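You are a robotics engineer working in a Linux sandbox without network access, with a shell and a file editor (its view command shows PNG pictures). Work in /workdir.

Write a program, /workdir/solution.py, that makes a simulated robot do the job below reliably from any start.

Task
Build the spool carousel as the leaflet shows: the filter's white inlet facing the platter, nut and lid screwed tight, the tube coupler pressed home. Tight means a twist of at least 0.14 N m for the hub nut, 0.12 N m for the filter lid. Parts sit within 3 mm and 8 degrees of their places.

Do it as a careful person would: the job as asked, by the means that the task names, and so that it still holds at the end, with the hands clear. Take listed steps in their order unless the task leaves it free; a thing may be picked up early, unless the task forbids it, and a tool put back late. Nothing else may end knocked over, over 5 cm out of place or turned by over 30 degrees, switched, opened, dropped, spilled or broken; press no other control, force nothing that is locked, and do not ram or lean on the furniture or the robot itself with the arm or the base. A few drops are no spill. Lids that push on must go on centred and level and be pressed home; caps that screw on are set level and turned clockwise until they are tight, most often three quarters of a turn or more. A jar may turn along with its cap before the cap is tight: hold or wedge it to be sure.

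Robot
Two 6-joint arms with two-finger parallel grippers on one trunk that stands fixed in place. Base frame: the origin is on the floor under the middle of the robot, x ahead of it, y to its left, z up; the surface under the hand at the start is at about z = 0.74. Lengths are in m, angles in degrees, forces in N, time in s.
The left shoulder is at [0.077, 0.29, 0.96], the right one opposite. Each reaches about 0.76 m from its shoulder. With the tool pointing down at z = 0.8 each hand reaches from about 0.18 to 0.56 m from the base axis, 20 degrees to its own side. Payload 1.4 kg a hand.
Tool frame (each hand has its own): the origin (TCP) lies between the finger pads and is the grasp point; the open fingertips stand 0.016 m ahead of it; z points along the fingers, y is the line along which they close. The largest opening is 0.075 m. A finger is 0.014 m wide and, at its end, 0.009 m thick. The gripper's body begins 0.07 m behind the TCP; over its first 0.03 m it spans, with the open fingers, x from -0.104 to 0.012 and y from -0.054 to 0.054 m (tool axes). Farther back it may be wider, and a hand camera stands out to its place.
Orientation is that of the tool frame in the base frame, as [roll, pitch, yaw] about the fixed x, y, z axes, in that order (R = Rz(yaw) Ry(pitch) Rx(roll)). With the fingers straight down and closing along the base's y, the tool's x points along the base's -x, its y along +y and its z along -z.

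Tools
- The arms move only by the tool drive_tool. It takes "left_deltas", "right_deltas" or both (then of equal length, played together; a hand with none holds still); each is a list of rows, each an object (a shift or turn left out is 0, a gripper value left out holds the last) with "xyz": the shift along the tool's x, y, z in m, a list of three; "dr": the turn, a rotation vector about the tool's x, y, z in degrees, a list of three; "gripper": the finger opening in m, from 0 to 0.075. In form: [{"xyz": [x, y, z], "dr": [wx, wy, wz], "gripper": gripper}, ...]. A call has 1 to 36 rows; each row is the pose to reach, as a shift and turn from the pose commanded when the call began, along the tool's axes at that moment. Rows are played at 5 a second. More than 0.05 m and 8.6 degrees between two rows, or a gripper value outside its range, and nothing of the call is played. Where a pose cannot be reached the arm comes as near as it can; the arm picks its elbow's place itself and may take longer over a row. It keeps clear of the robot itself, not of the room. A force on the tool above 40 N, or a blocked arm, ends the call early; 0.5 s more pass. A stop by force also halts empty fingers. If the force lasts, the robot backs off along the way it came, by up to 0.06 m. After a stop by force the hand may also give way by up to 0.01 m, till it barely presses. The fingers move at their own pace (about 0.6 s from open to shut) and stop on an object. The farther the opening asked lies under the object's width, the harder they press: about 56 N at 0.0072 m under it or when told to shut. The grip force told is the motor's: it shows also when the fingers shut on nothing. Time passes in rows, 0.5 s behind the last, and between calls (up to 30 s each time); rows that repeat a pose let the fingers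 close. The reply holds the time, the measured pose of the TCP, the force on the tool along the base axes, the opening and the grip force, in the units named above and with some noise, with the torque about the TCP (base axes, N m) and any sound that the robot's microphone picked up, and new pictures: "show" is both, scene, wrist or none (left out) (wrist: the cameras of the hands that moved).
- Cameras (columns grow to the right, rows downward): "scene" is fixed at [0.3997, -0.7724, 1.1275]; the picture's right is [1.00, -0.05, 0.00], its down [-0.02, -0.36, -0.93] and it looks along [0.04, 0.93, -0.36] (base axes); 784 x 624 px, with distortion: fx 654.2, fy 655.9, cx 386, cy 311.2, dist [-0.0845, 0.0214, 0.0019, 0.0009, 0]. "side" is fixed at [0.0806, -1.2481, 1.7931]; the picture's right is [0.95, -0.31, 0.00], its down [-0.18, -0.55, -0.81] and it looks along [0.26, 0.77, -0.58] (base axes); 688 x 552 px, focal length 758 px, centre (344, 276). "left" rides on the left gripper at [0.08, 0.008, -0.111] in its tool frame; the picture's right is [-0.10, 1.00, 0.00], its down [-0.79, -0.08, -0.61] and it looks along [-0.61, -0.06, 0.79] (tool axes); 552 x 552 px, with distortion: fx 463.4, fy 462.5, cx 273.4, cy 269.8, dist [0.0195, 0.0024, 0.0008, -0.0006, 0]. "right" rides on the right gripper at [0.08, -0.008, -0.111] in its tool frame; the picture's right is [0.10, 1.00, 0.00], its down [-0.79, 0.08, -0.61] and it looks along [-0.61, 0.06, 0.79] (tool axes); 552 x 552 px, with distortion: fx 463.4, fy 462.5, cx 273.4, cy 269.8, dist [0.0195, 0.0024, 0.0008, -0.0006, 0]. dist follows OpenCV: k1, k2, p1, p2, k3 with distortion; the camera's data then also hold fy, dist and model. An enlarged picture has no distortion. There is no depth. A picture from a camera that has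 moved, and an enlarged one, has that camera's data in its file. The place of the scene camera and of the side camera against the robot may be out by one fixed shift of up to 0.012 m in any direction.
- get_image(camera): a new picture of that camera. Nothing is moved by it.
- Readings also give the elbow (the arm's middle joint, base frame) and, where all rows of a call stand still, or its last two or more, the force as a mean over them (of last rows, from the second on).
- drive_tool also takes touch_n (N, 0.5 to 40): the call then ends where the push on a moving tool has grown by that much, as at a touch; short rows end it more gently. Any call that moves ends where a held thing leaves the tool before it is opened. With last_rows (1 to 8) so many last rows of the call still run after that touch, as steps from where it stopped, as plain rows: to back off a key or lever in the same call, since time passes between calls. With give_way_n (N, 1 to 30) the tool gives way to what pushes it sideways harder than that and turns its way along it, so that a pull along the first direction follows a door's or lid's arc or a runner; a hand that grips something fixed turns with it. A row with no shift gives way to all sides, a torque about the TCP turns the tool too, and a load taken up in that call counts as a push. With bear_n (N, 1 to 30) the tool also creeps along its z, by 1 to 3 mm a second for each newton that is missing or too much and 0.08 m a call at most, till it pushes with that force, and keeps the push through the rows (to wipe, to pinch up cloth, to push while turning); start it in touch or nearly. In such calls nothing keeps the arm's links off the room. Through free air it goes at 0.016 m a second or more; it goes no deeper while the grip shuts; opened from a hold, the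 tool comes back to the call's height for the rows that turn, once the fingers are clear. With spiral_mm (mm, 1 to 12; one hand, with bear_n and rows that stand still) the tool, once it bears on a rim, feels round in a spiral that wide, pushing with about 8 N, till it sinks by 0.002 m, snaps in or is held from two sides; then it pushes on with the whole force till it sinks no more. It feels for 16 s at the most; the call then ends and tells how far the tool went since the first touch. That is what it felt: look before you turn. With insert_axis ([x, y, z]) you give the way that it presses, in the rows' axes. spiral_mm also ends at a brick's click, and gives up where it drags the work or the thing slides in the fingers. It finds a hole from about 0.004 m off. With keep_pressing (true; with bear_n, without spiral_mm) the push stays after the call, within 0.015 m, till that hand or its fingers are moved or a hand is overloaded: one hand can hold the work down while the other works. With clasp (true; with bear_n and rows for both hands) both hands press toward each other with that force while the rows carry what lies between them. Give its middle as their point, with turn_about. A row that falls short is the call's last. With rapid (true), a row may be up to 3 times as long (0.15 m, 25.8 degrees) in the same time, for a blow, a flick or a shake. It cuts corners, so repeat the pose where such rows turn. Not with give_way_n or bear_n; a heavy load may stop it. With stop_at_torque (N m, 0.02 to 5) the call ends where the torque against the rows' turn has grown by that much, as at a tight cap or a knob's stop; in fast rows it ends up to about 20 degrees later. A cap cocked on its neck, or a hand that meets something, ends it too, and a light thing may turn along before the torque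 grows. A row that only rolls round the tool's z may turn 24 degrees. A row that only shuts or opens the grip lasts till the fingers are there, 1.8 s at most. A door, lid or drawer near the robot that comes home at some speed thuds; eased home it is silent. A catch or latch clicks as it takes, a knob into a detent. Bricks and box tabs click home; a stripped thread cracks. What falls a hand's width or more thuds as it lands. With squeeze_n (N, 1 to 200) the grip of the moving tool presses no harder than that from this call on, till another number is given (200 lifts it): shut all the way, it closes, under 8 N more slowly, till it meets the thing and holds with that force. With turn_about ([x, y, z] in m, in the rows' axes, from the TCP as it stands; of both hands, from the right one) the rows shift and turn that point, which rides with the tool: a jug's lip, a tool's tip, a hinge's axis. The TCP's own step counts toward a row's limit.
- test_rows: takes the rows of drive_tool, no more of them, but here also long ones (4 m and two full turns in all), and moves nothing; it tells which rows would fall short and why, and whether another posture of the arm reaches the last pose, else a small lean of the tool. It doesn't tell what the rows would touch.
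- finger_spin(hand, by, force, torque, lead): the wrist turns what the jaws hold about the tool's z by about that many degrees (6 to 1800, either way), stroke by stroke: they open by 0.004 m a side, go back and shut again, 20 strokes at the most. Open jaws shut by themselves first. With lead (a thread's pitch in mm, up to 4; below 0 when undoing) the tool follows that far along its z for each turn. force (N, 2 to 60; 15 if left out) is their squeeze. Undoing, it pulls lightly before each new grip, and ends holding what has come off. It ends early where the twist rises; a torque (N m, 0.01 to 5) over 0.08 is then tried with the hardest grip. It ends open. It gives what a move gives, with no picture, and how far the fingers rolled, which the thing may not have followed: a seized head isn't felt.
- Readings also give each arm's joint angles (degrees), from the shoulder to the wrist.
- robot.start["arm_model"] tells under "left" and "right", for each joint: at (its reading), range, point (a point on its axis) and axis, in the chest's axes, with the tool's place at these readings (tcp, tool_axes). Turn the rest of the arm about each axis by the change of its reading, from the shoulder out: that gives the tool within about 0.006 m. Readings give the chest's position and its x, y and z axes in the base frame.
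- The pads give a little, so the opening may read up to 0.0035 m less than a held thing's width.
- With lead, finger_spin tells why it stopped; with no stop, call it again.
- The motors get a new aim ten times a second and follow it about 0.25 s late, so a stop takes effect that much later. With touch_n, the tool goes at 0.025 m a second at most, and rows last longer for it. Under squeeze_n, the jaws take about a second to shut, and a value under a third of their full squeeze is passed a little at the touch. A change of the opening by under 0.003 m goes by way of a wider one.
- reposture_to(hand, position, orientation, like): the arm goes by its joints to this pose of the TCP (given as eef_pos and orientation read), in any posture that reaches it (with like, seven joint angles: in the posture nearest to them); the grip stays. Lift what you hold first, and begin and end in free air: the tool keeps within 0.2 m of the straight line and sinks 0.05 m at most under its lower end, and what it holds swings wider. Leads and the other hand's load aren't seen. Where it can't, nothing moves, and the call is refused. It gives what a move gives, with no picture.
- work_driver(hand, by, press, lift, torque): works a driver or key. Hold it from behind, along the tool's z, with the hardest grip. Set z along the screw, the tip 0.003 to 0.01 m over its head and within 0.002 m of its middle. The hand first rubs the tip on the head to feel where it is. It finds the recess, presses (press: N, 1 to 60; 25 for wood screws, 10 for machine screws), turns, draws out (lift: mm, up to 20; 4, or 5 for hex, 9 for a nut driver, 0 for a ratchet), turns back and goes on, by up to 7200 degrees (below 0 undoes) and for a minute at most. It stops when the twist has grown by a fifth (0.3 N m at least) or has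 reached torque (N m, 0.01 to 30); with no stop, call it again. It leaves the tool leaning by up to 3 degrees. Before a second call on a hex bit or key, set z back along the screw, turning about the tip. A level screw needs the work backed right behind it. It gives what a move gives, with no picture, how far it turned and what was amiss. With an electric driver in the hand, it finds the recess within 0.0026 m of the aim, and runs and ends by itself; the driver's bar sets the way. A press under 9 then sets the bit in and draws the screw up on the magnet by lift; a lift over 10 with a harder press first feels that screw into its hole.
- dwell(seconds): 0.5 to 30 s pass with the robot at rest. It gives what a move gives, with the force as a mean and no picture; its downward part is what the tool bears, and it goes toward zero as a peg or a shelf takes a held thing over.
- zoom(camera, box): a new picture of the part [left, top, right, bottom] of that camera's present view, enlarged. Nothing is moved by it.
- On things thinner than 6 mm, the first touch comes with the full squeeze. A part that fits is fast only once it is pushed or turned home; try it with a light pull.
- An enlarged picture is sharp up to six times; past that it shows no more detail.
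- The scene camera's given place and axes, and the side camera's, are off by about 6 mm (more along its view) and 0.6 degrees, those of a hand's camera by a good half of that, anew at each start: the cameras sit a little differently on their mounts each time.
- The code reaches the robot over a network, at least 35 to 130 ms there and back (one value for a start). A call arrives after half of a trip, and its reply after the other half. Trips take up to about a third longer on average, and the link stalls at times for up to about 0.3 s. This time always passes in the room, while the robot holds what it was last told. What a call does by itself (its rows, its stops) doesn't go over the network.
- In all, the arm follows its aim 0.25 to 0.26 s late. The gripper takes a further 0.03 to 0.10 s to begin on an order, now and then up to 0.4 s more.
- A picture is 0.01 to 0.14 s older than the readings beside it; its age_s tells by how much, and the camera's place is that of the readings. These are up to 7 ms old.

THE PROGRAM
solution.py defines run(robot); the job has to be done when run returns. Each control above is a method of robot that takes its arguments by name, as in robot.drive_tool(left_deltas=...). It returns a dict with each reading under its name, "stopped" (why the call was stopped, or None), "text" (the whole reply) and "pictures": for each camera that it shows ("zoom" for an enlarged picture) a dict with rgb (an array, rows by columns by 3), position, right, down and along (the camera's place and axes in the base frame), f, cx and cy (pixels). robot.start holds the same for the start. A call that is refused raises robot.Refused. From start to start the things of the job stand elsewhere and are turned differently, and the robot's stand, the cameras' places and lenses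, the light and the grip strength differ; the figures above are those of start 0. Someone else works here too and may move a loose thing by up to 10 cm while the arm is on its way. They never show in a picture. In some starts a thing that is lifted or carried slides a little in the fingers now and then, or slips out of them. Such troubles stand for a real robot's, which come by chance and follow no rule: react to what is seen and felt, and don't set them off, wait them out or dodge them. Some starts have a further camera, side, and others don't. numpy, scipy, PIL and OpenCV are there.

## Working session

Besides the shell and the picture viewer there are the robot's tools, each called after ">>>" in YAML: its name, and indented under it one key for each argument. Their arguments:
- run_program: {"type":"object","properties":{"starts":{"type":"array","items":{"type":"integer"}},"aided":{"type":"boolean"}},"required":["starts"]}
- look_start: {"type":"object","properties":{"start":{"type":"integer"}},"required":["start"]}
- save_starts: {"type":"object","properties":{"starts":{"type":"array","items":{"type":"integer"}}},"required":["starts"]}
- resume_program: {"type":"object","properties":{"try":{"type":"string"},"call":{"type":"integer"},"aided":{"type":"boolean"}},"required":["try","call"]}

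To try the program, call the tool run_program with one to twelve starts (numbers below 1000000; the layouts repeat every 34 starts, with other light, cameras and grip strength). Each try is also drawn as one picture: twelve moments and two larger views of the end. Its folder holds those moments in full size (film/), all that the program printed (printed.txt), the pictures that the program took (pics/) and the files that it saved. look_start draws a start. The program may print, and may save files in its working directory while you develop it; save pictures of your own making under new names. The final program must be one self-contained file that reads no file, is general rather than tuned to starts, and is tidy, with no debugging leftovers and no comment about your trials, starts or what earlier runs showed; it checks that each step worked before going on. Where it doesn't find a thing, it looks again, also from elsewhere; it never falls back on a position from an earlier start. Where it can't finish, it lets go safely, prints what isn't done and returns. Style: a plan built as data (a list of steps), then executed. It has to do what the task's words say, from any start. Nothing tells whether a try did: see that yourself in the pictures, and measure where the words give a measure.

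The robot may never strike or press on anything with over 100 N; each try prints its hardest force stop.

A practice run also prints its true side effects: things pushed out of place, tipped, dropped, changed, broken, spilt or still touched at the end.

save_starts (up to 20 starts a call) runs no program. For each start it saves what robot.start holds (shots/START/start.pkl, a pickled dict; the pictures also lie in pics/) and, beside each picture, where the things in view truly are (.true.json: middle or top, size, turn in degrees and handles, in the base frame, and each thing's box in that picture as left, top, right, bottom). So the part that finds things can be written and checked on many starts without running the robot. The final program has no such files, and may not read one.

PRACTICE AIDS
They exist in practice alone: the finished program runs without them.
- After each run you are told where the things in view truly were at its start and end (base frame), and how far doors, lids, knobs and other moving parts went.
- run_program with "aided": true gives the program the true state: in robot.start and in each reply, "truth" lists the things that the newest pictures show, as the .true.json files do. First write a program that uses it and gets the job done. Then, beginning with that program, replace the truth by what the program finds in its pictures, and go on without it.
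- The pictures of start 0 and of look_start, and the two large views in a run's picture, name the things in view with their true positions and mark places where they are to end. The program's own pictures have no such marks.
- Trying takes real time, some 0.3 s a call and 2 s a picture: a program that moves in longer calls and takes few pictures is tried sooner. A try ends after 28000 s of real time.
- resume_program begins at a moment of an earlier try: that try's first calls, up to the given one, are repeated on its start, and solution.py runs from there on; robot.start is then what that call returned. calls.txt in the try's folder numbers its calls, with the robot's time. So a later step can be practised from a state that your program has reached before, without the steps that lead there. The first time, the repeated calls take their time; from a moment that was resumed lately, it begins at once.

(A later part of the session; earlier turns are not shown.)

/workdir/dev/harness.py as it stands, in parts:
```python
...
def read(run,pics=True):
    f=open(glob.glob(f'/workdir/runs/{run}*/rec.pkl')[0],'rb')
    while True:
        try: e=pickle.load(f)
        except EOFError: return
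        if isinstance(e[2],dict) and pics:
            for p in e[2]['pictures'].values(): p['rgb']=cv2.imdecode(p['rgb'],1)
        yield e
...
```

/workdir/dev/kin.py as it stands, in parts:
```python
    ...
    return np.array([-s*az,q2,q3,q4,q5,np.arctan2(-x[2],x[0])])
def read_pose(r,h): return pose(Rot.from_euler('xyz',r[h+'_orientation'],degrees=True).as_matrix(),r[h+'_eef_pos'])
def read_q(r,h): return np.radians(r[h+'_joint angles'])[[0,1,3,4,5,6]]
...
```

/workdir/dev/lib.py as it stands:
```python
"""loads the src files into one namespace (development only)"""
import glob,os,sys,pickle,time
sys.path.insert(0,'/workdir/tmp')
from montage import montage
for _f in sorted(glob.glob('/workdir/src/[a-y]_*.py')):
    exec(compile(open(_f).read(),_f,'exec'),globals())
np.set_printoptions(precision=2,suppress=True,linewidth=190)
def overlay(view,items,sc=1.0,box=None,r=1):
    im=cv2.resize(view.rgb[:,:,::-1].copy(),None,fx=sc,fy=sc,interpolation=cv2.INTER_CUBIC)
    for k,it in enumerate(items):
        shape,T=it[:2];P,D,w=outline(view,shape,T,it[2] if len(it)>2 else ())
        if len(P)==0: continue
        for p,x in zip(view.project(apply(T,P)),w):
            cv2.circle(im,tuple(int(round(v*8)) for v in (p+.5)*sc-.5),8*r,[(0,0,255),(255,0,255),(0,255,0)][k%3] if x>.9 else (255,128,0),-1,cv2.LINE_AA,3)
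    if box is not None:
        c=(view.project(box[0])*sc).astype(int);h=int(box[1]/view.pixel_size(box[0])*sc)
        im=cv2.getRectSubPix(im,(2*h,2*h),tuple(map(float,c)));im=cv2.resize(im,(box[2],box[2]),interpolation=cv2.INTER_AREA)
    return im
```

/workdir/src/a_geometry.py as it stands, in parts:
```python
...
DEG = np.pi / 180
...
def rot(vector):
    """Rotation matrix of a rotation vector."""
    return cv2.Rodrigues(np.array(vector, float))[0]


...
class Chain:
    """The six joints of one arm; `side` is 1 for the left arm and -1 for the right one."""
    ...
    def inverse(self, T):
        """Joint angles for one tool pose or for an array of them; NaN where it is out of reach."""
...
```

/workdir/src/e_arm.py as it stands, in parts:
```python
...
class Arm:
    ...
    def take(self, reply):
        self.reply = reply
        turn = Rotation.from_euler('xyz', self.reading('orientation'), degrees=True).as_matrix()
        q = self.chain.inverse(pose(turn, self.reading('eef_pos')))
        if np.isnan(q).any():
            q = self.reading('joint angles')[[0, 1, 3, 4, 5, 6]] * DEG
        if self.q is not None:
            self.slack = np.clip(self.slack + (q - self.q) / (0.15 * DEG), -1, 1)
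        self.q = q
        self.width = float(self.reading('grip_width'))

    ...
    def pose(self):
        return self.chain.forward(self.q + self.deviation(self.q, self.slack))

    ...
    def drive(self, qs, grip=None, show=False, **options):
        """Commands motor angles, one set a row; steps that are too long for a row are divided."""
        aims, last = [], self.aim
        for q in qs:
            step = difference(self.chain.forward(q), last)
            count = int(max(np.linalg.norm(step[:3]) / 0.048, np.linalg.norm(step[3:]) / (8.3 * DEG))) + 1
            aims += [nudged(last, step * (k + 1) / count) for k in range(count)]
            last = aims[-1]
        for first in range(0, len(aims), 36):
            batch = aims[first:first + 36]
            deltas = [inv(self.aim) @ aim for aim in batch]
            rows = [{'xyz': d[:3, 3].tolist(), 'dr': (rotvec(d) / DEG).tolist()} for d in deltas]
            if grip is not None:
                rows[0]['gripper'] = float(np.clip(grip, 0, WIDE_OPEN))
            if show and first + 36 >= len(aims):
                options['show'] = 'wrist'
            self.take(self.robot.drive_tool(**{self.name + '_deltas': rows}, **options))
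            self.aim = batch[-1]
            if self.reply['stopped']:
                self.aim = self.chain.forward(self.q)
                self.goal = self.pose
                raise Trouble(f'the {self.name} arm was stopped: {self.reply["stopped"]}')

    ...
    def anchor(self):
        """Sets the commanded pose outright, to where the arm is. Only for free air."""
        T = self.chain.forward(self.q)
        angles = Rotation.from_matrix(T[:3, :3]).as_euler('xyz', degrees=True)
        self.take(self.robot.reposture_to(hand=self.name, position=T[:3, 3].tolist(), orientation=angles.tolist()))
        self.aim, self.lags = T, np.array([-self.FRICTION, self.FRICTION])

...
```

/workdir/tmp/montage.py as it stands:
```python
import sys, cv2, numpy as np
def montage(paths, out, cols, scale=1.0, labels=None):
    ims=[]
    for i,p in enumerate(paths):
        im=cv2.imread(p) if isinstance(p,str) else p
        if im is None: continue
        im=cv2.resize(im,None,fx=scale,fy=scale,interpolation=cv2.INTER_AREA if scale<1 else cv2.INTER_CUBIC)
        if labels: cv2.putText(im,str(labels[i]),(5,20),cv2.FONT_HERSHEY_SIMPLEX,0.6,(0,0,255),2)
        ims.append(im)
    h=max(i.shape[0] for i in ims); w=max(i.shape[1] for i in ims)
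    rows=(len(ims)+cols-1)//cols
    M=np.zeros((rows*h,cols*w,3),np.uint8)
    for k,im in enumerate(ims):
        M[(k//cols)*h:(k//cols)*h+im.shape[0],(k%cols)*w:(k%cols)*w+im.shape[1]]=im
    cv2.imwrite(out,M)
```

```bash
cd /workdir/dev && cat > an1.py <<'E'
from lib import *
from harness import *
ch={'left':Chain(1),'right':Chain(-1)}
aim={}
for i,(nm,kw,r) in enumerate(read('011',pics=False)):
    if nm=='start':
        continue
    if nm=='reposture_to':
        aim[kw['hand']]=pose(Rotation.from_euler('xyz',kw['orientation'],degrees=True).as_matrix(),kw['position']);print(i,nm,r['text'][:200].replace('\n',' | '));continue
    if nm!='drive_tool': continue
    h='left' if 'left_deltas' in kw else 'right'
    row=kw[h+'_deltas'][-1]
    aim[h]=aim[h]@pose(rot(np.array(row['dr'])*DEG),row['xyz'])
    T=pose(Rotation.from_euler('xyz',r[h+'_orientation'],degrees=True).as_matrix(),r[h+'_eef_pos'])
    q=ch[h].inverse(T);qa=ch[h].inverse(aim[h])
    if i<75: print(i,h,len(kw[h+'_deltas']),'lag',(qa-q)/DEG,'q',(q/DEG).round(0),r['text'].split('\n')[0][:150])
E
python3 an1.py
```

```text
1 reposture_to t: 1.1 | left_eef_pos: [0.3417, 0.2486, 1.0146] | left_orientation: [-179.6, 0.3, 180.0] | left_wrist_force: [-0.4, -0.2, -0.3] | left_torque: [0.04, -0.01, -0.01] | left_grip_width: 0.0752 | left_gripper_force: 
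2 left 7 lag [ 0.15 -0.43  0.36 -0.73 -0.45 -0.06] q [-16. -13.  99.  80.  86. -16.] t: 3.2
3 reposture_to t: 4.0 | left_eef_pos: [0.2689, 0.3618, 1.0519] | left_orientation: [179.8, 14.4, -179.9] | left_wrist_force: [2.4, -0.8, 1.7] | left_torque: [0.03, 0.04, 0.06] | left_grip_width: 0.0752 | left_gripper_force: 0.0
4 right 14 lag [-0.34 -0.5   0.29  0.4  -0.59 -0.35] q [-16. -13.  99.  80.  86. -15.] t: 7.5
5 left 9 lag [-0.01  0.8   0.2   0.33  0.13  0.44] q [-32.  11. 100.  84.  91.  -2.] t: 10.0
6 left 10 lag [ 0.19 -0.01  0.17 -0.34  0.16 -0.04] q [13. 12. 99. 83. 90. -1.] t: 12.8
7 left 8 lag [ 0.07  0.58 -0.85 -0.13  0.2  -0.17] q [51. 16. 93. 83. 90. -1.] t: 15.2
8 left 8 lag [-0.34  0.29  0.49 -0.56 -0.31 -0.03] q [41. 39. 57. 79. 90. -1.] t: 17.6
9 left 10 lag [-0.2  -0.22  0.61 -0.13 -0.19 -0.06] q [ 9. 39. 58. 78. 90. -1.] t: 20.4
10 left 9 lag [-0.74  0.04  0.56 -0.21  0.03 -0.36] q [-19.  41.  55.  84.  90.  -1.] t: 23.0
11 left 15 lag [ 0.43 -0.67  0.36 -0.38  0.23  0.08] q [ 40.   6. 108.  66.  91.  -1.] t: 30.4
12 left 10 lag [-0.38 -0.4   0.41 -0.4  -0.81 -0.43] q [  3. -19. 145.  40.  63. -64.] t: 33.6
13 left 22 lag [ 0.29  0.52 -0.83  0.78  0.59  0.43] q [ 69.  14. 106.  63. 110. 104.] t: 39.9
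14 left 28 lag [-0.25  0.5  -0.51  0.29 -0.5  -0.38] q [   7.   20.  101.   66.   67. -109.] t: 47.0
15 left 16 lag [ 3.71 -7.17  6.23 -3.35  3.08 12.63] q [ 35. -29. 145.  42.  88. -14.] t: 51.4
16 left 14 lag [-5.22  0.07  3.7  -3.29 -5.53  7.11] q [32. 46. 67. 87. 83. 26.] t: 55.8
17 left 22 lag [-4.91  6.   -8.44  4.56 -3.24  7.51] q [ 64.  22.  91.  76. 117. -63.] t: 62.7
18 left 21 lag [ 2.43  7.32 -3.39 -0.77 -0.27 16.55] q [ 57. -22. 141.  49. 105.  36.] t: 67.8
19 left 14 lag [-3.66 -0.93  5.31 -5.4  -4.86  9.59] q [ 23.  26. 101.  64.  76.  65.] t: 71.6
20 left 36 lag [-2.51  2.28  0.96 -2.34 -3.22  9.75] q [  37.   18.  110.   56.   89. -103.] t: 79.8
21 left 2 lag [-2.46  2.29  0.95 -2.36 -3.12  9.81] q [  37.   18.  110.   56.   88. -103.] t: 80.9
22 left 13 lag [ 0.18 -3.28  5.71 -4.34 -1.08 14.23] q [ 18.  -4. 125.  53.  79. -57.] t: 84.5
23 left 22 lag [-2.95  3.77 -3.   -0.12 -3.22 10.03] q [ 47.  12. 105.  67.  93.  89.] t: 89.9
24 left 19 lag [-4.75  3.76 -3.61  1.34 -4.42  6.95] q [ 45.  36.  84.  74.  97. -16.] t: 94.6
25 left 14 lag [-2.91  4.43 -4.78  2.35 -2.12  9.7 ] q [ 54.  15. 114.  51. 107. -84.] t: 98.5
26 left 25 lag [-1.8   3.9  -1.37 -0.71 -1.35 11.81] q [ 44.   5. 124.  43.  97.  27.] t: 104.5
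27 left 7 lag [-4.45  1.4   0.68 -1.85 -4.05  8.48] q [37. 21. 87. 79. 87. 36.] t: 106.9
28 left 14 lag [ 5.97 -9.22  8.19 -5.81  4.18 19.86] q [  4. -25. 146.  42.  65. -54.] t: 110.7
29 left 10 lag [-0.67  2.91  0.43 -2.27 -0.08 12.48] q [ 38.   3. 127.  39.  89. -27.] t: 113.6
30 left 10 lag [-3.17  3.26 -1.98  0.75 -2.39  8.9 ] q [ 42.  14.  98.  69.  99. -67.] t: 116.4
31 left 6 lag [-3.05 -3.74  6.77 -4.43 -2.02 10.32] q [ 20.   8. 106.  61.  79. -90.] t: 118.6
32 left 22 lag [-2.53  5.58 -4.5   0.65 -0.61 11.09] q [ 60.  -4. 114.  60. 103.  69.] t: 123.9
33 left 10 lag [-6.22 -0.95  5.34 -4.02 -5.63  6.36] q [25. 32. 75. 87. 75. 50.] t: 126.5
34 left 17 lag [-2.92  2.01 -1.8   0.19 -3.06 10.  ] q [ 42.  14. 115.  50.  94. -22.] t: 136.6
35 left 2 lag [-2.84  2.15 -2.15  0.37 -2.97 10.07] q [ 43.  14. 115.  49.  94. -22.] t: 137.7
36 left 2 lag [-3.05  2.16 -2.16  0.37 -2.97 10.06] q [ 43.  14. 116.  49.  94. -22.] t: 138.9
37 left 2 lag [-3.25  2.35 -2.28  0.57 -3.07 10.17] q [ 43.  14. 116.  49.  94. -22.] t: 140.2
38 left 2 lag [-3.37  2.3  -2.28  0.62 -3.07 10.15] q [ 43.  14. 116.  49.  94. -22.] t: 141.5
39 left 2 lag [-3.44  2.31 -2.26  0.58 -3.07 10.17] q [ 42.  14. 116.  49.  94. -22.] t: 142.7
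40 left 2 lag [-3.55  2.35 -2.32  0.61 -3.07 10.17] q [ 42.  14. 116.  49.  94. -22.] t: 143.9
41 left 2 lag [-3.68  2.32 -2.24  0.56 -3.07 10.23] q [ 42.  14. 116.  49.  94. -22.] t: 145.2
42 left 2 lag [-3.48  2.33 -2.23  0.54 -3.07 10.23] q [ 42.  14. 116.  49.  94. -22.] t: 146.4
43 left 2 lag [-3.35  2.32 -2.21  0.53 -3.07 10.17] q [ 42.  14. 116.  49.  94. -22.] t: 147.6
44 left 2 lag [-3.18  2.29 -2.18  0.52 -3.07 10.14] q [ 42.  14. 116.  49.  94. -22.] t: 148.9
45 left 2 lag [-3.2   2.4  -2.34  0.68 -3.35 10.13] q [ 42.  14. 116.  49.  94. -22.] t: 150.2
46 left 2 lag [-3.39  2.35 -2.29  0.6  -3.39 10.23] q [ 42.  14. 116.  49.  94. -22.] t: 151.4
47 left 2 lag [-3.43  2.39 -2.32  0.68 -3.15 10.24] q [ 42.  14. 116.  49.  96. -22.] t: 152.4
48 left 2 lag [-3.55  2.4  -2.33  0.65 -3.35 10.32] q [ 42.  14. 116.  49.  96. -23.] t: 153.6
49 left 2 lag [-3.4   2.39 -2.31  0.64 -3.66 10.26] q [ 42.  14. 116.  49.  96. -22.] t: 154.8
50 left 2 lag [-3.49  2.4  -2.29  0.53 -3.77 10.27] q [ 42.  14. 116.  49.  95. -22.] t: 156.1
51 left 2 lag [-3.57  2.4  -2.29  0.62 -4.04 10.19] q [ 42.  14. 116.  49.  95. -22.] t: 157.3
52 left 2 lag [-3.51  2.4  -2.27  0.59 -3.8  10.13] q [ 42.  14. 116.  49.  95. -22.] t: 158.5
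53 left 2 lag [-3.65  2.42 -2.29  0.59 -4.25 10.09] q [ 42.  14. 116.  49.  95. -22.] t: 159.8
54 left 2 lag [-3.56  2.4  -2.27  0.58 -3.95 10.08] q [ 42.  14. 116.  49.  95. -22.] t: 161.0
55 left 2 lag [-3.47  2.45 -2.31  0.58 -3.65 10.17] q [ 42.  14. 116.  49.  95. -22.] t: 162.3
56 left 2 lag [-3.52  2.45 -2.32  0.62 -3.44 10.12] q [ 42.  14. 116.  49.  95. -22.] t: 163.5
57 left 2 lag [-3.48  2.44 -2.3   0.61 -3.14 10.06] q [ 42.  14. 116.  49.  95. -22.] t: 164.8
58 left 2 lag [-3.54  2.41 -2.25  0.52 -3.71 10.1 ] q [ 42.  14. 116.  49.  95. -22.] t: 166.0
59 left 2 lag [-3.49  2.42 -2.28  0.61 -3.67 10.24] q [ 42.  14. 116.  49.  95. -21.] t: 167.0
60 left 2 lag [-3.41  2.44 -2.32  0.61 -3.57 10.12] q [ 42.  14. 116.  49.  95. -21.] t: 168.3
61 left 2 lag [-3.63  2.44 -2.3   0.62 -3.66  9.8 ] q [ 42.  14. 116.  49.  95. -21.] t: 169.5
62 left 2 lag [-3.55  2.46 -2.33  0.64 -3.66  9.58] q [ 42.  14. 116.  49.  95. -21.] t: 170.8
63 left 2 lag [-3.55  2.44 -2.32  0.53 -3.6   9.48] q [ 42.  14. 116.  49.  95. -21.] t: 172.0
64 left 2 lag [-3.65  2.47 -2.33  0.6  -3.68  9.68] q [ 42.  14. 116.  49.  95. -22.] t: 173.2
65 left 2 lag [-3.4   2.51 -2.34  0.48 -3.61  9.68] q [ 42.  14. 116.  49.  95. -22.] t: 174.5
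66 left 2 lag [-3.44  2.57 -2.37  0.44 -3.61  9.94] q [ 42.  14. 116.  49.  95. -22.] t: 175.7
67 left 2 lag [-3.33  2.57 -2.38  0.54 -3.58 10.25] q [ 42.  14. 116.  49.  95. -22.] t: 177.0
68 left 2 lag [-3.44  2.59 -2.39  0.53 -3.68 10.14] q [ 42.  14. 116.  49.  95. -22.] t: 178.2
69 left 2 lag [-3.53  2.56 -2.4   0.51 -3.59 10.25] q [ 42.  14. 116.  49.  95. -22.] t: 179.4
70 left 2 lag [-3.62  2.61 -2.44  0.56 -3.68  9.72] q [ 42.  13. 116.  49.  95. -22.] t: 180.6
71 left 2 lag [-3.48  2.47 -2.3   0.65 -3.64  9.74] q [ 42.  14. 116.  51.  95. -22.] t: 181.7
72 left 2 lag [-3.46  2.45 -2.26  0.29 -3.64  9.66] q [ 42.  14. 116.  51.  95. -22.] t: 182.9
73 left 2 lag [-3.4   2.55 -2.34  0.08 -3.6  10.02] q [ 42.  14. 116.  51.  95. -22.] t: 184.2
74 left 2 lag [-3.4   2.54 -2.22 -0.04 -3.58 10.02] q [ 42.  14. 116.  51.  95. -22.] t: 185.5
```

```bash
cd /workdir/dev && cat > an1.py <<'E'
from lib import *
from harness import *
ch={'left':Chain(1),'right':Chain(-1)}
aim={}
for i,(nm,kw,r) in enumerate(read('011',pics=False)):
    if nm=='start':
        print(r['arm_model']['left']);continue
    if nm=='reposture_to':
        aim[kw['hand']]=pose(Rotation.from_euler('xyz',kw['orientation'],degrees=True).as_matrix(),kw['position']);continue
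    if nm!='drive_tool': continue
    h='left' if 'left_deltas' in kw else 'right'
    if i in(14,15):
        print(r['text'])
        for row in kw[h+'_deltas']: print(ch[h].inverse(aim[h]@pose(rot(np.array(row['dr'])*DEG),row['xyz']))/DEG, np.linalg.norm(row['dr']))
    row=kw[h+'_deltas'][-1]
    aim[h]=aim[h]@pose(rot(np.array(row['dr'])*DEG),row['xyz'])
    if i>15: break
E
python3 an1.py; sed -n 10,20p ../runs/011*/calls.txt | cut -c1-300
```

```text
{'at': [8.86, 12.82, 0.0, 82.35, 84.45, 89.68, 8.81], 'range': [[-148.0, 173.0], [-88.0, 118.0], [0.0, 0.0], [2.0, 175.0], [-88.0, 88.0], [2.0, 178.0], [-118.0, 118.0]], 'point': [[0.06, 0.3, -0.0409], [0.0798, 0.2969, 0.0], [0.0798, 0.2969, 0.0], [0.1376, 0.2879, 0.2574], [0.3841, 0.2495, 0.2951], [0.4236, 0.2434, 0.2214], [0.3848, 0.2492, 0.1858]], 'axis': [[0.0, 0.0, -1.0], [0.1539, 0.9881, 0.0], [0.0, 0.0, 0.0], [0.1539, 0.9881, 0.0], [0.1539, 0.9881, 0.0], [0.9881, -0.1539, 0.0067], [-0.0058, 0.0066, 1.0]], 'slides': [False, False, False, False, False, False, False], 'tcp': [0.3415, 0.2484, 0.0546], 'tool_axes': [[-1.0, 0.0009, -0.0058], [0.0009, 1.0, -0.0066], [0.0058, -0.0066, -1.0]]}
t: 47.0
left_eef_pos: [0.389, 0.231, 0.8911]
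left_orientation: [178.9, 24.0, 64.8]
left_wrist_force: [-2.6, 0.0, -0.2]
left_mean force: [-2.09, 0.1, -0.29]
left_torque: [0.04, -0.04, 0.01]
left_grip_width: 0.0752
left_gripper_force: 0.0
left_joint angles: [7.2, 19.5, 0.0, 101.5, 65.7, 66.9, -109.1]
left_elbow: [0.1659, 0.2876, 1.2106]
right_eef_pos: [0.2692, -0.3607, 1.0506]
right_orientation: [-179.8, 14.4, 180.0]
right_wrist_force: [1.0, 1.1, 0.8]
right_mean force: [1.68, 0.43, 0.76]
right_torque: [-0.03, 0.02, -0.02]
right_grip_width: 0.0749
right_gripper_force: 0.0
right_joint angles: [-15.9, -13.0, 0.0, 98.9, 80.1, 86.3, -15.4]
right_elbow: [0.0212, -0.2899, 1.2168]
left joints allow a turn about the tool's z of: [0.0, -240.0]
chest position: [0.0, 0.0, 0.9599]
chest axes: [[1.0, 0.0, 0.0], [0.0, 1.0, 0.0], [0.0, 0.0, 1.0]]
[ 66.78  14.77 105.17  63.52 108.46  99.46] 3.527258773746625
[ 65.31  14.89 105.06  64.07 107.43  94.33] 7.59104245370399
[ 63.55  15.05 104.94  64.13 106.18  88.16] 12.291748590601708
[ 61.52  15.23 104.79  64.2  104.76  81.07] 17.7030154654461
[ 59.25  15.43 104.63  64.28 103.16  73.14] 23.725136425137006
[ 56.77  15.64 104.46  64.36 101.41  64.47] 30.2657966012931
[ 54.1   15.88 104.27  64.45  99.54  55.17] 37.235111813050196
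[ 51.29  16.12 104.07  64.55  97.56  45.33] 44.54476598389607
[ 48.34  16.38 103.86  64.65  95.49  35.04] 52.10816549153232
[ 45.3   16.65 103.64  64.75  93.35  24.41] 59.84091044004539
[ 42.19  16.92 103.42  64.86  91.16  13.54] 67.66135343275592
[ 39.04  17.2  103.2   64.96  88.94   2.52] 75.49113873029071
[ 37.45  17.28 103.15  64.93  87.82  -3.01] 79.36198335400466
[ 35.87  17.47 102.97  65.07  86.71  -8.55] 83.25565516713107
[ 32.71  17.75 102.75  65.18  84.49 -19.57] 90.88435547589047
[ 29.6   18.02 102.53  65.29  82.3  -30.44] 98.31090938244134
[ 26.56  18.29 102.31  65.39  80.16 -41.07] 105.47317278765763
[ 23.61  18.55 102.1   65.49  78.09 -51.35] 112.31297126137412
[ 20.8   18.79 101.9   65.58  76.1  -61.2 ] 118.775711851851
[ 18.13  19.03 101.71  65.68  74.23 -70.5 ] 124.80985091817925
[ 15.65  19.24 101.54  65.76  72.48 -79.16] 130.36625521136767
[ 13.39  19.44 101.37  65.84  70.89 -87.09] 135.3974970995945
[ 11.35  19.62 101.23  65.91  69.46 -94.19] 139.85712194491558
[   9.59   19.78  101.1    65.97   68.22 -100.35] 143.69891669379015
[   8.12   19.9   101.     66.02   67.18 -105.48] 146.87619536633252
[   6.98   20.    100.92   66.06   66.38 -109.49] 149.3411016329615
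[   6.98   20.    100.92   66.06   66.38 -109.49] 149.3411016329615
[   6.98   20.    100.92   66.06   66.38 -109.49] 149.3411016329615
t: 51.4
left_eef_pos: [0.2183, 0.1955, 0.8994]
left_orientation: [176.7, 22.3, 130.7]
left_wrist_force: [3.1, -0.3, 1.4]
left_torque: [0.04, 0.05, -0.08]
left_grip_width: 0.0752
left_gripper_force: 0.1
left_joint angles: [34.5, -29.3, 0.0, 145.0, 41.9, 87.6, -13.7]
left_elbow: [-0.0313, 0.3609, 1.1922]
left hand out of reach, approached as far as the arm can: row 12 (row 12: the arm would meet the robot's body; short by 0.004 m and 2.0 degrees)
right_eef_pos: [0.2691, -0.3607, 1.0506]
right_orientation: [-179.8, 14.4, 180.0]
right_wrist_force: [1.2, 0.0, 1.8]
right_torque: [-0.05, 0.0, -0.03]
right_grip_width: 0.0749
right_gripper_force: 0.1
right_joint angles: [-15.9, -13.0, 0.0, 98.9, 80.1, 86.3, -15.4]
right_elbow: [0.0212, -0.2899, 1.2168]
left joints allow a turn about the tool's z of: [110.0, 0.0]
chest position: [0.0, 0.0, 0.9599]
chest axes: [[1.0, 0.0, 0.0], [0.0, 1.0, 0.0], [0.0, 0.0, 1.0]]
[   8.88   16.97  104.09   64.3    68.25 -104.52] 3.4167657414000607
[ 10.49  14.03 106.69  62.89  69.49 -98.82] 7.27607845062012
[ 12.51  10.35 109.93  61.12  71.04 -91.71] 12.168363376544026
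[ 14.85   6.09 113.69  59.07  72.83 -83.46] 17.867579896988463
[ 17.42   1.39 117.83  56.81  74.8  -74.38] 24.17491892720747
[ 20.16  -3.59 122.22  54.4   76.9  -64.72] 30.89643469580937
[ 22.98  -8.73 126.75  51.93  79.05 -54.79] 37.83881954741636
[ 25.79 -13.86 131.27  49.46  81.21 -44.86] 44.80780522487375
[ 28.53 -18.85 135.67  47.06  83.31 -35.2 ] 51.60699755926696
[ 31.1  -23.55 139.81  44.8   85.28 -26.12] 58.03684827493549
[ 33.44 -27.81 143.57  42.76  87.07 -17.88] 63.89393247841951
[ 35.46 -31.49 146.81  40.99  88.62 -10.76] 68.97080752404088
[ 37.08 -34.44 149.41  39.57  89.85  -5.06] 73.05667086979267
[ 38.21 -36.52 151.24  38.58  90.72  -1.05] 75.93889377386233
[ 38.21 -36.52 151.24  38.58  90.72  -1.05] 75.93889377386233
[ 38.21 -36.52 151.24  38.58  90.72  -1.05] 75.93889377386233
10 23.0 s drive_tool
11 30.4 s drive_tool
12 33.6 s drive_tool
13 39.9 s drive_tool
14 47.0 s drive_tool
15 51.4 s drive_tool
16 55.8 s drive_tool
17 62.7 s drive_tool
18 67.8 s drive_tool
19 71.6 s drive_tool
20 79.8 s drive_tool
```

```bash
cd /workdir/dev && cat ../runs/011*/printed.txt | head -80; cat cal4.py; cat > an2.py <<'E'
from lib import *
from harness import *
for i,(nm,kw,r) in enumerate(read('011',pics=False)):
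    if nm=='drive_tool' and ('reach' in r['text'] or r['stopped']): print(i,[ (k,v) for k,v in r.items() if 'reach' in k or k=='stopped'],[l for l in r['text'].split('\n') if 'reach' in l])
print(r.keys())
E
python3 an2.py
```

```text
left white [1.04 1.04 0.92] mount [-2.41  3.62 -1.83 -0.01  0.02 -0.28]
base 0.92492179353011 191.8 [0.32 0.11 0.74]
[11.39]
cal 0.85 543 [-0.35  0.37  1.08 -0.19  0.41 -0.19]
cal 0.86 541 [-2.77  2.24 -2.27  0.67  0.55  0.18]
cal 0.88 541 [-1.62  0.09  1.88 -0.5   0.72 -0.22]
cal 0.86 522 [-3.63 -0.83 -2.28 -0.09  0.22 -0.02]
cal 0.87 525 [ 0.12 -0.19 -0.47 -0.29  0.56 -0.27]
cal 0.93 527 [-1.38  0.53 -0.87 -0.41  0.53 -0.07]
cal 0.97 525 [-0.17 -1.4   0.78 -0.59  0.4  -0.13]
cal 0.75 386 [ 0.51  0.08  0.94 -0.56  0.34 -0.27]
cal 0.91 490 [-1.63  0.89  0.42 -0.33  0.31 -0.1 ]
cal 0.91 349 [-0.51 -0.82  0.26 -0.2   0.07 -0.06]
cal 0.84 525 [ 0.38 -0.32  0.47 -0.1   0.26 -0.07]
cal 0.91 523 [-1.25 -0.08  0.75 -0.53  0.68 -0.23]
cal 0.88 489 [ 0.43  0.17  0.13 -0.61  0.36 -0.15]
cal 0.97 343 [-0.22 -1.75  1.   -0.48  0.24 -0.03]
cal 0.86 443 [-0.3   1.03  0.92 -0.3   0.59  0.04]
cal 0.92 545 [-0.97  0.67  0.39 -0.29  0.8  -0.13]
cal 0.89 530 [-0.1   0.3  -0.66  0.01  0.39 -0.02]
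cal 0.90 499 [ 0.27  0.5   1.06 -0.17  0.5  -0.1 ]
cal 0.85 534 [ 0.36 -0.8   0.56 -0.34  0.04 -0.13]
cal 0.84 538 [ 0.43 -0.52  0.37 -0.12  0.08 -0.03]
cal 0.89 536 [ 0.4   0.01  0.59 -0.61  0.43 -0.1 ]
cal 0.92 533 [-0.61  0.76 -0.15 -0.16  0.23  0.02]
[27.5  26.7  24.09 22.83 21.57 25.38 27.08 26.2  21.99 26.89 23.64 23.87 24.79 26.91 24.49 27.3  25.89 24.02 27.67 25.18 23.28 25.18 27.02] 
off [ 4.36 -0.27 -0.2   0.73 -0.93 -0.34] flex [-0.    0.06  0.18  0.33  0.   -0.  ] play [ 0.15  0.01 -0.01  0.1   0.04  0.09] base [291.84  91.87 740.  ] -94.95572356638502 
lags [[-2.61  1.33  1.34 -2.77 -2.4   3.  ]
 [-1.34  1.75  2.38 -1.92  0.04  3.2 ]]
servo [16.5   3.99  1.9   5.15 16.2 ] down [ 0.76  2.55 -1.71]
servo [3.21 3.01 2.95 3.68 3.74] down [ 1.25  2.33 -1.72]
servo [7.58 5.99 3.53 2.94 2.95] down [ 0.32  0.04 -1.51]
servo [7.04 5.49 2.52 2.75 2.82] down [ 0.73  2.47 -1.1 ]
servo [11.81  8.28  6.89  6.22  6.22] down [3.29 5.09 0.47]
servo [6.99 6.8  1.31 1.08 1.56] down [ 0.94  0.55 -0.38]
servo [3.38 4.43 2.77 2.32 8.06] down [ 2.91  1.43 -4.09]
servo [2.4  1.37 1.6  1.57 3.25] down [-2.74  2.38 -3.18]
[[-3.    1.38 -2.88 -0.79 -3.    3.  ]
 [-2.87  3.   -0.14  0.5  -2.09  3.2 ]]
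right white [1.03 1.04 0.92] mount [ 6.11  1.61 -0.73 -0.22  0.23 -0.01]
base 0.8837425732777471 322.40000000000003 [0.3  0.13 0.75]
base 0.6865498732928508 188.8 [0.18 0.01 0.75]
[103.59 103.25  96.08  89.51  85.79 100.19 108.   107.17  87.82 110.31 100.14  96.2  102.   106.31 104.67 102.81 105.05  95.24 104.1  100.85  92.59  94.44 106.34  91.17 220.34]
cal 0.89 519 [33.69 -7.57 -4.63  2.78 -2.25  1.06]
cal 0.30 527 [ 34.32 -27.59  -3.62   1.22   0.07  -0.26]
cal 0.12 547 [35.56 33.28  0.3   0.01 -0.64  0.1 ]
cal 0.73 529 [ 7.43  5.68 -2.41 -0.54 -0.96  0.03]
cal 0.16 545 [43.61  9.1   0.36  0.22 -1.97 -0.89]
cal 0.13 401 [ 22.71 -17.6    1.21   0.28   0.75   0.35]
cal 0.16 407 [ 17.35 -17.98   3.55  -0.29  -0.45  -0.6 ]
cal 0.91 515 [10.99 -4.73 -1.04  0.35 -1.17 -0.39]
cal 0.09 504 [  9.84 -12.05   0.48   0.39   0.33   0.11]
cal 0.57 529 [ 9.61  3.82  5.15 -1.   -2.07 -0.44]
cal 0.09 446 [ 18.9  -15.71  -2.77   0.71  -0.98  -0.33]
cal 0.15 555 [35.89 14.22  0.02 -0.65 -0.5  -1.01]
cal 0.18 504 [ 26.34 -12.45  -1.18  -0.42  -2.22  -1.04]
cal 0.14 508 [ 32.06 -33.03   1.87   0.04  -0.61   0.37]
cal 0.91 534 [ 16.31 -16.61  -7.14   0.63  -2.97  -0.9 ]
cal 0.90 507 [ 8.96  0.68  2.89 -0.59 -1.35 -0.35]
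cal 0.14 546 [45.42 28.58 -0.73 -1.06 -1.14 -0.29]
cal 0.26 482 [20.08 14.2   0.78 -1.52 -2.46 -0.47]
cal 0.28 481 [18.99 14.09  1.27 -1.53 -2.38 -0.39]
cal 0.25 504 [39.83  3.69 -3.63 -0.22 -1.68 -1.53]
cal 0.19 480 [ 11.26 -21.67   4.17   1.75   0.21   0.17]
cal 0.87 501 [  6.36 -18.68  -8.89   0.44  -0.63   0.09]
[ 55.72  54.16  48.99  47.45  43.69  51.94  55.73  54.6   46.35  55.54  50.12  48.88  51.85  55.4   52.15  55.21  53.85  49.    55.43  51.76  47.63  51.25  55.28  48.47 134.54  51.97  50.71
  52.    55.67  50.97  56.39] 
off [-5.26  0.95 -0.85  1.35  4.06  1.16] flex [-0.   -0.01  0.15  0.93  0.11 -0.  ] play [-6.12  0.01 -0.02  0.02  0.03  0.1 ] base [307.6  112.71 740.  ] -90.31160175842027 
lags [[-2.75 -2.8   1.15 -2.77 -2.79 -2.79]
 [ 2.78 -1.93  2.78 -1.97  1.76  1.67]]
from lib import *
R=pickle.load(open('cal3.pkl','rb'))
c=Chain(1);B,O=R['009']
D=[]
for o in O:
    cam=B@inv(o['f'].pose)@o['v'].told;T=cam@inv(o['X']);D.append(np.r_[c.inverse(T)-o['q'],o['qc']-o['q'],o['q']-O[0]['q']]/DEG)
D=np.array(D);D[:,:6]-=D[:,:6].mean(0);print(D)
def fitm(c,B,O,use,show=False):
    def parts(x): return x[:6],x[6:12],x[12:18],x[18:24],x[24:30]
    G=[c.gravity(o['q']) for o in O];W=[np.linalg.cholesky(np.linalg.inv(np.linalg.inv(o['f'].info)*.25+np.diag([.1e-3**2]*3+[(.02*DEG)**2]*3))).T for o in O]
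    def res(x,raw=False):
        off,m,g,b,l=parts(x);r=[]
        for o,gr,w in zip(O,G,W):
            lag=o['qc']-o['q'];dq=off+('g' in use)*g*gr+('b' in use)*b*np.tanh(lag/(.1*DEG))+('l' in use)*l*lag
            cam=c.forward(o['q']+dq)@o['X']@pose(rot(m[3:]),m[:3])
            e=difference(o['v'].told@inv(cam)@B,o['f'].pose);r.append(e*[1e3,1e3,1e3,57,57,57] if raw else w@e)
        if raw: return np.array(r)
        return np.r_[np.ravel(r),off/.04,m[:3]/.003,m[3:]/.007,g/np.array([1,.003,.003,.01,.01,.01]),b/.005,l/.5]
    s=least_squares(res,np.zeros(30),x_scale=.01);x=s.x;off,m,g,b,l=parts(x)
    print(use,'cost %.0f'%s.cost,'rms',np.sqrt((res(x,1)**2).mean(0)),'off',off/DEG,'m',m[:3]*1e3,m[3:]/DEG,'\n     g',g/DEG,'b',b/DEG,'l',l)
    if show: print(np.sqrt(np.diag(np.linalg.inv(s.jac.T@s.jac)))[:12]*([57]*6+[1e3]*3+[57]*3))
for nm,s,B,O in(('10L',1,B,[o for k in('006','009') for o in R[k][1] if o['h']=='left']),('0L',1,R['005'][0],[o for o in R['005'][1] if o['h']=='left']),('0R',-1,R['005'][0],[o for o in R['005'][1] if o['h']=='right'])):
    O=[o for o in O if o['f'].share>.7 and o['f'].seen>100];print(nm,len(O))
    for use in('','g','gb','gl','gbl'): fitm(Chain(s),B,O,use,use=='gb')
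15 [('stopped', None), ('left hand out of reach, approached as far as the arm can', "row 12 (row 12: the arm would meet the robot's body; short by 0.004 m and 2.0 degrees)")] ["left hand out of reach, approached as far as the arm can: row 12 (row 12: the arm would meet the robot's body; short by 0.004 m and 2.0 degrees)"]
16 [('stopped', None), ('left hand out of reach, approached as far as the arm can', 'row 11 (row 11: joint 4 at its end (1 is at the shoulder); short by 0.007 m and 3.0 degrees)')] ['left hand out of reach, approached as far as the arm can: row 11 (row 11: joint 4 at its end (1 is at the shoulder); short by 0.007 m and 3.0 degrees)']
33 [('stopped', None), ('left hand out of reach, approached as far as the arm can', 'row 8 (row 8: joint 4 at its end (1 is at the shoulder); short by 0.006 m and 1.0 degrees)')] ['left hand out of reach, approached as far as the arm can: row 8 (row 8: joint 4 at its end (1 is at the shoulder); short by 0.006 m and 1.0 degrees)']
155 [('stopped', None), ('right hand out of reach, approached as far as the arm can', "row 7 (row 7: the arm would meet the robot's body; short by 0.005 m and 2.0 degrees)")] ["right hand out of reach, approached as far as the arm can: row 7 (row 7: the arm would meet the robot's body; short by 0.005 m and 2.0 degrees)"]
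156 [('stopped', None), ('right hand out of reach, approached as far as the arm can', "row 1 (row 1: the arm would meet the robot's body; short by 0.005 m and 2.0 degrees)")] ["right hand out of reach, approached as far as the arm can: row 1 (row 1: the arm would meet the robot's body; short by 0.005 m and 2.0 degrees)"]
157 [('stopped', None), ('right hand out of reach, approached as far as the arm can', "row 2 (row 2: the arm would meet the robot's body; short by 0.007 m and 4.0 degrees)")] ["right hand out of reach, approached as far as the arm can: row 2 (row 2: the arm would meet the robot's body; short by 0.007 m and 4.0 degrees)"]
159 [('stopped', None), ('right hand out of reach, approached as far as the arm can', 'row 6 (row 6: joint 4 at its end (1 is at the shoulder); short by 0.012 m and 6.0 degrees)')] ['right hand out of reach, approached as far as the arm can: row 6 (row 6: joint 4 at its end (1 is at the shoulder); short by 0.012 m and 6.0 degrees)']
160 [('stopped', None), ('right hand out of reach, approached as far as the arm can', 'row 1 (row 1: joint 4 at its end (1 is at the shoulder); short by 0.029 m and 8.0 degrees)')] ['right hand out of reach, approached as far as the arm can: row 1 (row 1: joint 4 at its end (1 is at the shoulder); short by 0.029 m and 8.0 degrees)']
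168 [('stopped', None), ('right hand out of reach, approached as far as the arm can', "row 22 (row 22: the arm would meet the robot's body; short by 0.011 m and 8.0 degrees)")] ["right hand out of reach, approached as far as the arm can: row 22 (row 22: the arm would meet the robot's body; short by 0.011 m and 8.0 degrees)"]
170 [('stopped', None), ('right hand out of reach, approached as far as the arm can', "row 1 (row 1: the arm would meet the robot's body; short by 0.031 m and 6.0 degrees)")] ["right hand out of reach, approached as far as the arm can: row 1 (row 1: the arm would meet the robot's body; short by 0.031 m and 6.0 degrees)"]
172 [('stopped', None), ('right hand out of reach, approached as far as the arm can', "row 1 (row 1: the arm would meet the robot's body; short by 0.021 m and 8.0 degrees)")] ["right hand out of reach, approached as far as the arm can: row 1 (row 1: the arm would meet the robot's body; short by 0.021 m and 8.0 degrees)"]
174 [('stopped', None), ('right hand out of reach, approached as far as the arm can', "row 1 (row 1: the arm would meet the robot's body; short by 0.009 m and 3.0 degrees)")] ["right hand out of reach, approached as far as the arm can: row 1 (row 1: the arm would meet the robot's body; short by 0.009 m and 3.0 degrees)"]
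176 [('stopped', None), ('right hand out of reach, approached as far as the arm can', 'row 9 (row 9: joint 4 at its end (1 is at the shoulder); short by 0.004 m and 3.0 degrees)')] ['right hand out of reach, approached as far as the arm can: row 9 (row 9: joint 4 at its end (1 is at the shoulder); short by 0.004 m and 3.0 degrees)']
179 [('stopped', None), ('right hand out of reach, approached as far as the arm can', 'row 5 (row 5: joint 4 at its end (1 is at the shoulder); short by 0.004 m and 8.0 degrees)')] ['right hand out of reach, approached as far as the arm can: row 5 (row 5: joint 4 at its end (1 is at the shoulder); short by 0.004 m and 8.0 degrees)']
187 [('stopped', None), ('right hand out of reach, approached as far as the arm can', 'row 2 (row 2: joint 4 at its end (1 is at the shoulder); short by 0.017 m and 4.0 degrees)')] ['right hand out of reach, approached as far as the arm can: row 2 (row 2: joint 4 at its end (1 is at the shoulder); short by 0.017 m and 4.0 degrees)']
189 [('stopped', None), ('right hand out of reach, approached as far as the arm can', 'row 1 (row 1: joint 4 at its end (1 is at the shoulder); short by 0.036 m and 5.0 degrees)')] ['right hand out of reach, approached as far as the arm can: row 1 (row 1: joint 4 at its end (1 is at the shoulder); short by 0.036 m and 5.0 degrees)']
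191 [('stopped', None), ('right hand out of reach, approached as far as the arm can', 'row 2 (row 2: joint 4 at its end (1 is at the shoulder); short by 0.01 m and 2.0 degrees)')] ['right hand out of reach, approached as far as the arm can: row 2 (row 2: joint 4 at its end (1 is at the shoulder); short by 0.01 m and 2.0 degrees)']
193 [('stopped', None), ('right hand out of reach, approached as far as the arm can', 'row 6 (row 6: joint 4 at its end (1 is at the shoulder); short by 0.009 m and 6.0 degrees)')] ['right hand out of reach, approached as far as the arm can: row 6 (row 6: joint 4 at its end (1 is at the shoulder); short by 0.009 m and 6.0 degrees)']
195 [('stopped', None), ('right hand out of reach, approached as far as the arm can', 'row 1 (row 1: joint 4 at its end (1 is at the shoulder); short by 0.016 m and 1.0 degrees)')] ['right hand out of reach, approached as far as the arm can: row 1 (row 1: joint 4 at its end (1 is at the shoulder); short by 0.016 m and 1.0 degrees)']
197 [('stopped', None), ('right hand out of reach, approached as far as the arm can', 'row 1 (row 1: joint 4 at its end (1 is at the shoulder); short by 0.03 m and 4.0 degrees)')] ['right hand out of reach, approached as far as the arm can: row 1 (row 1: joint 4 at its end (1 is at the shoulder); short by 0.03 m and 4.0 degrees)']
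199 [('stopped', None), ('right hand out of reach, approached as far as the arm can', 'row 1 (row 1: joint 4 at its end (1 is at the shoulder); short by 0.007 m and 0.0 degrees)')] ['right hand out of reach, approached as far as the arm can: row 1 (row 1: joint 4 at its end (1 is at the shoulder); short by 0.007 m and 0.0 degrees)']
201 [('stopped', None), ('right hand out of reach, approached as far as the arm can', 'row 6 (row 6: joint 4, 6 at its end (1 is at the shoulder); short by 0.017 m and 7.0 degrees)')] ['right hand out of reach, approached as far as the arm can: row 6 (row 6: joint 4, 6 at its end (1 is at the shoulder); short by 0.017 m and 7.0 degrees)']
dict_keys(['stopped', 'text', 't', 'left_eef_pos', 'left_orientation', 'left_wrist_force', 'left_torque', 'left_grip_width', 'left_gripper_force', 'left_joint angles', 'left_elbow', 'right_eef_pos', 'right_orientation', 'right_wrist_force', 'right_torque', 'right_grip_width', 'right_gripper_force', 'right_joint angles', 'right_elbow', 'right hand out of reach, approached as far as the arm can', "right joints allow a turn about the tool's z of", 'chest position', 'chest axes', 'pictures'])
```

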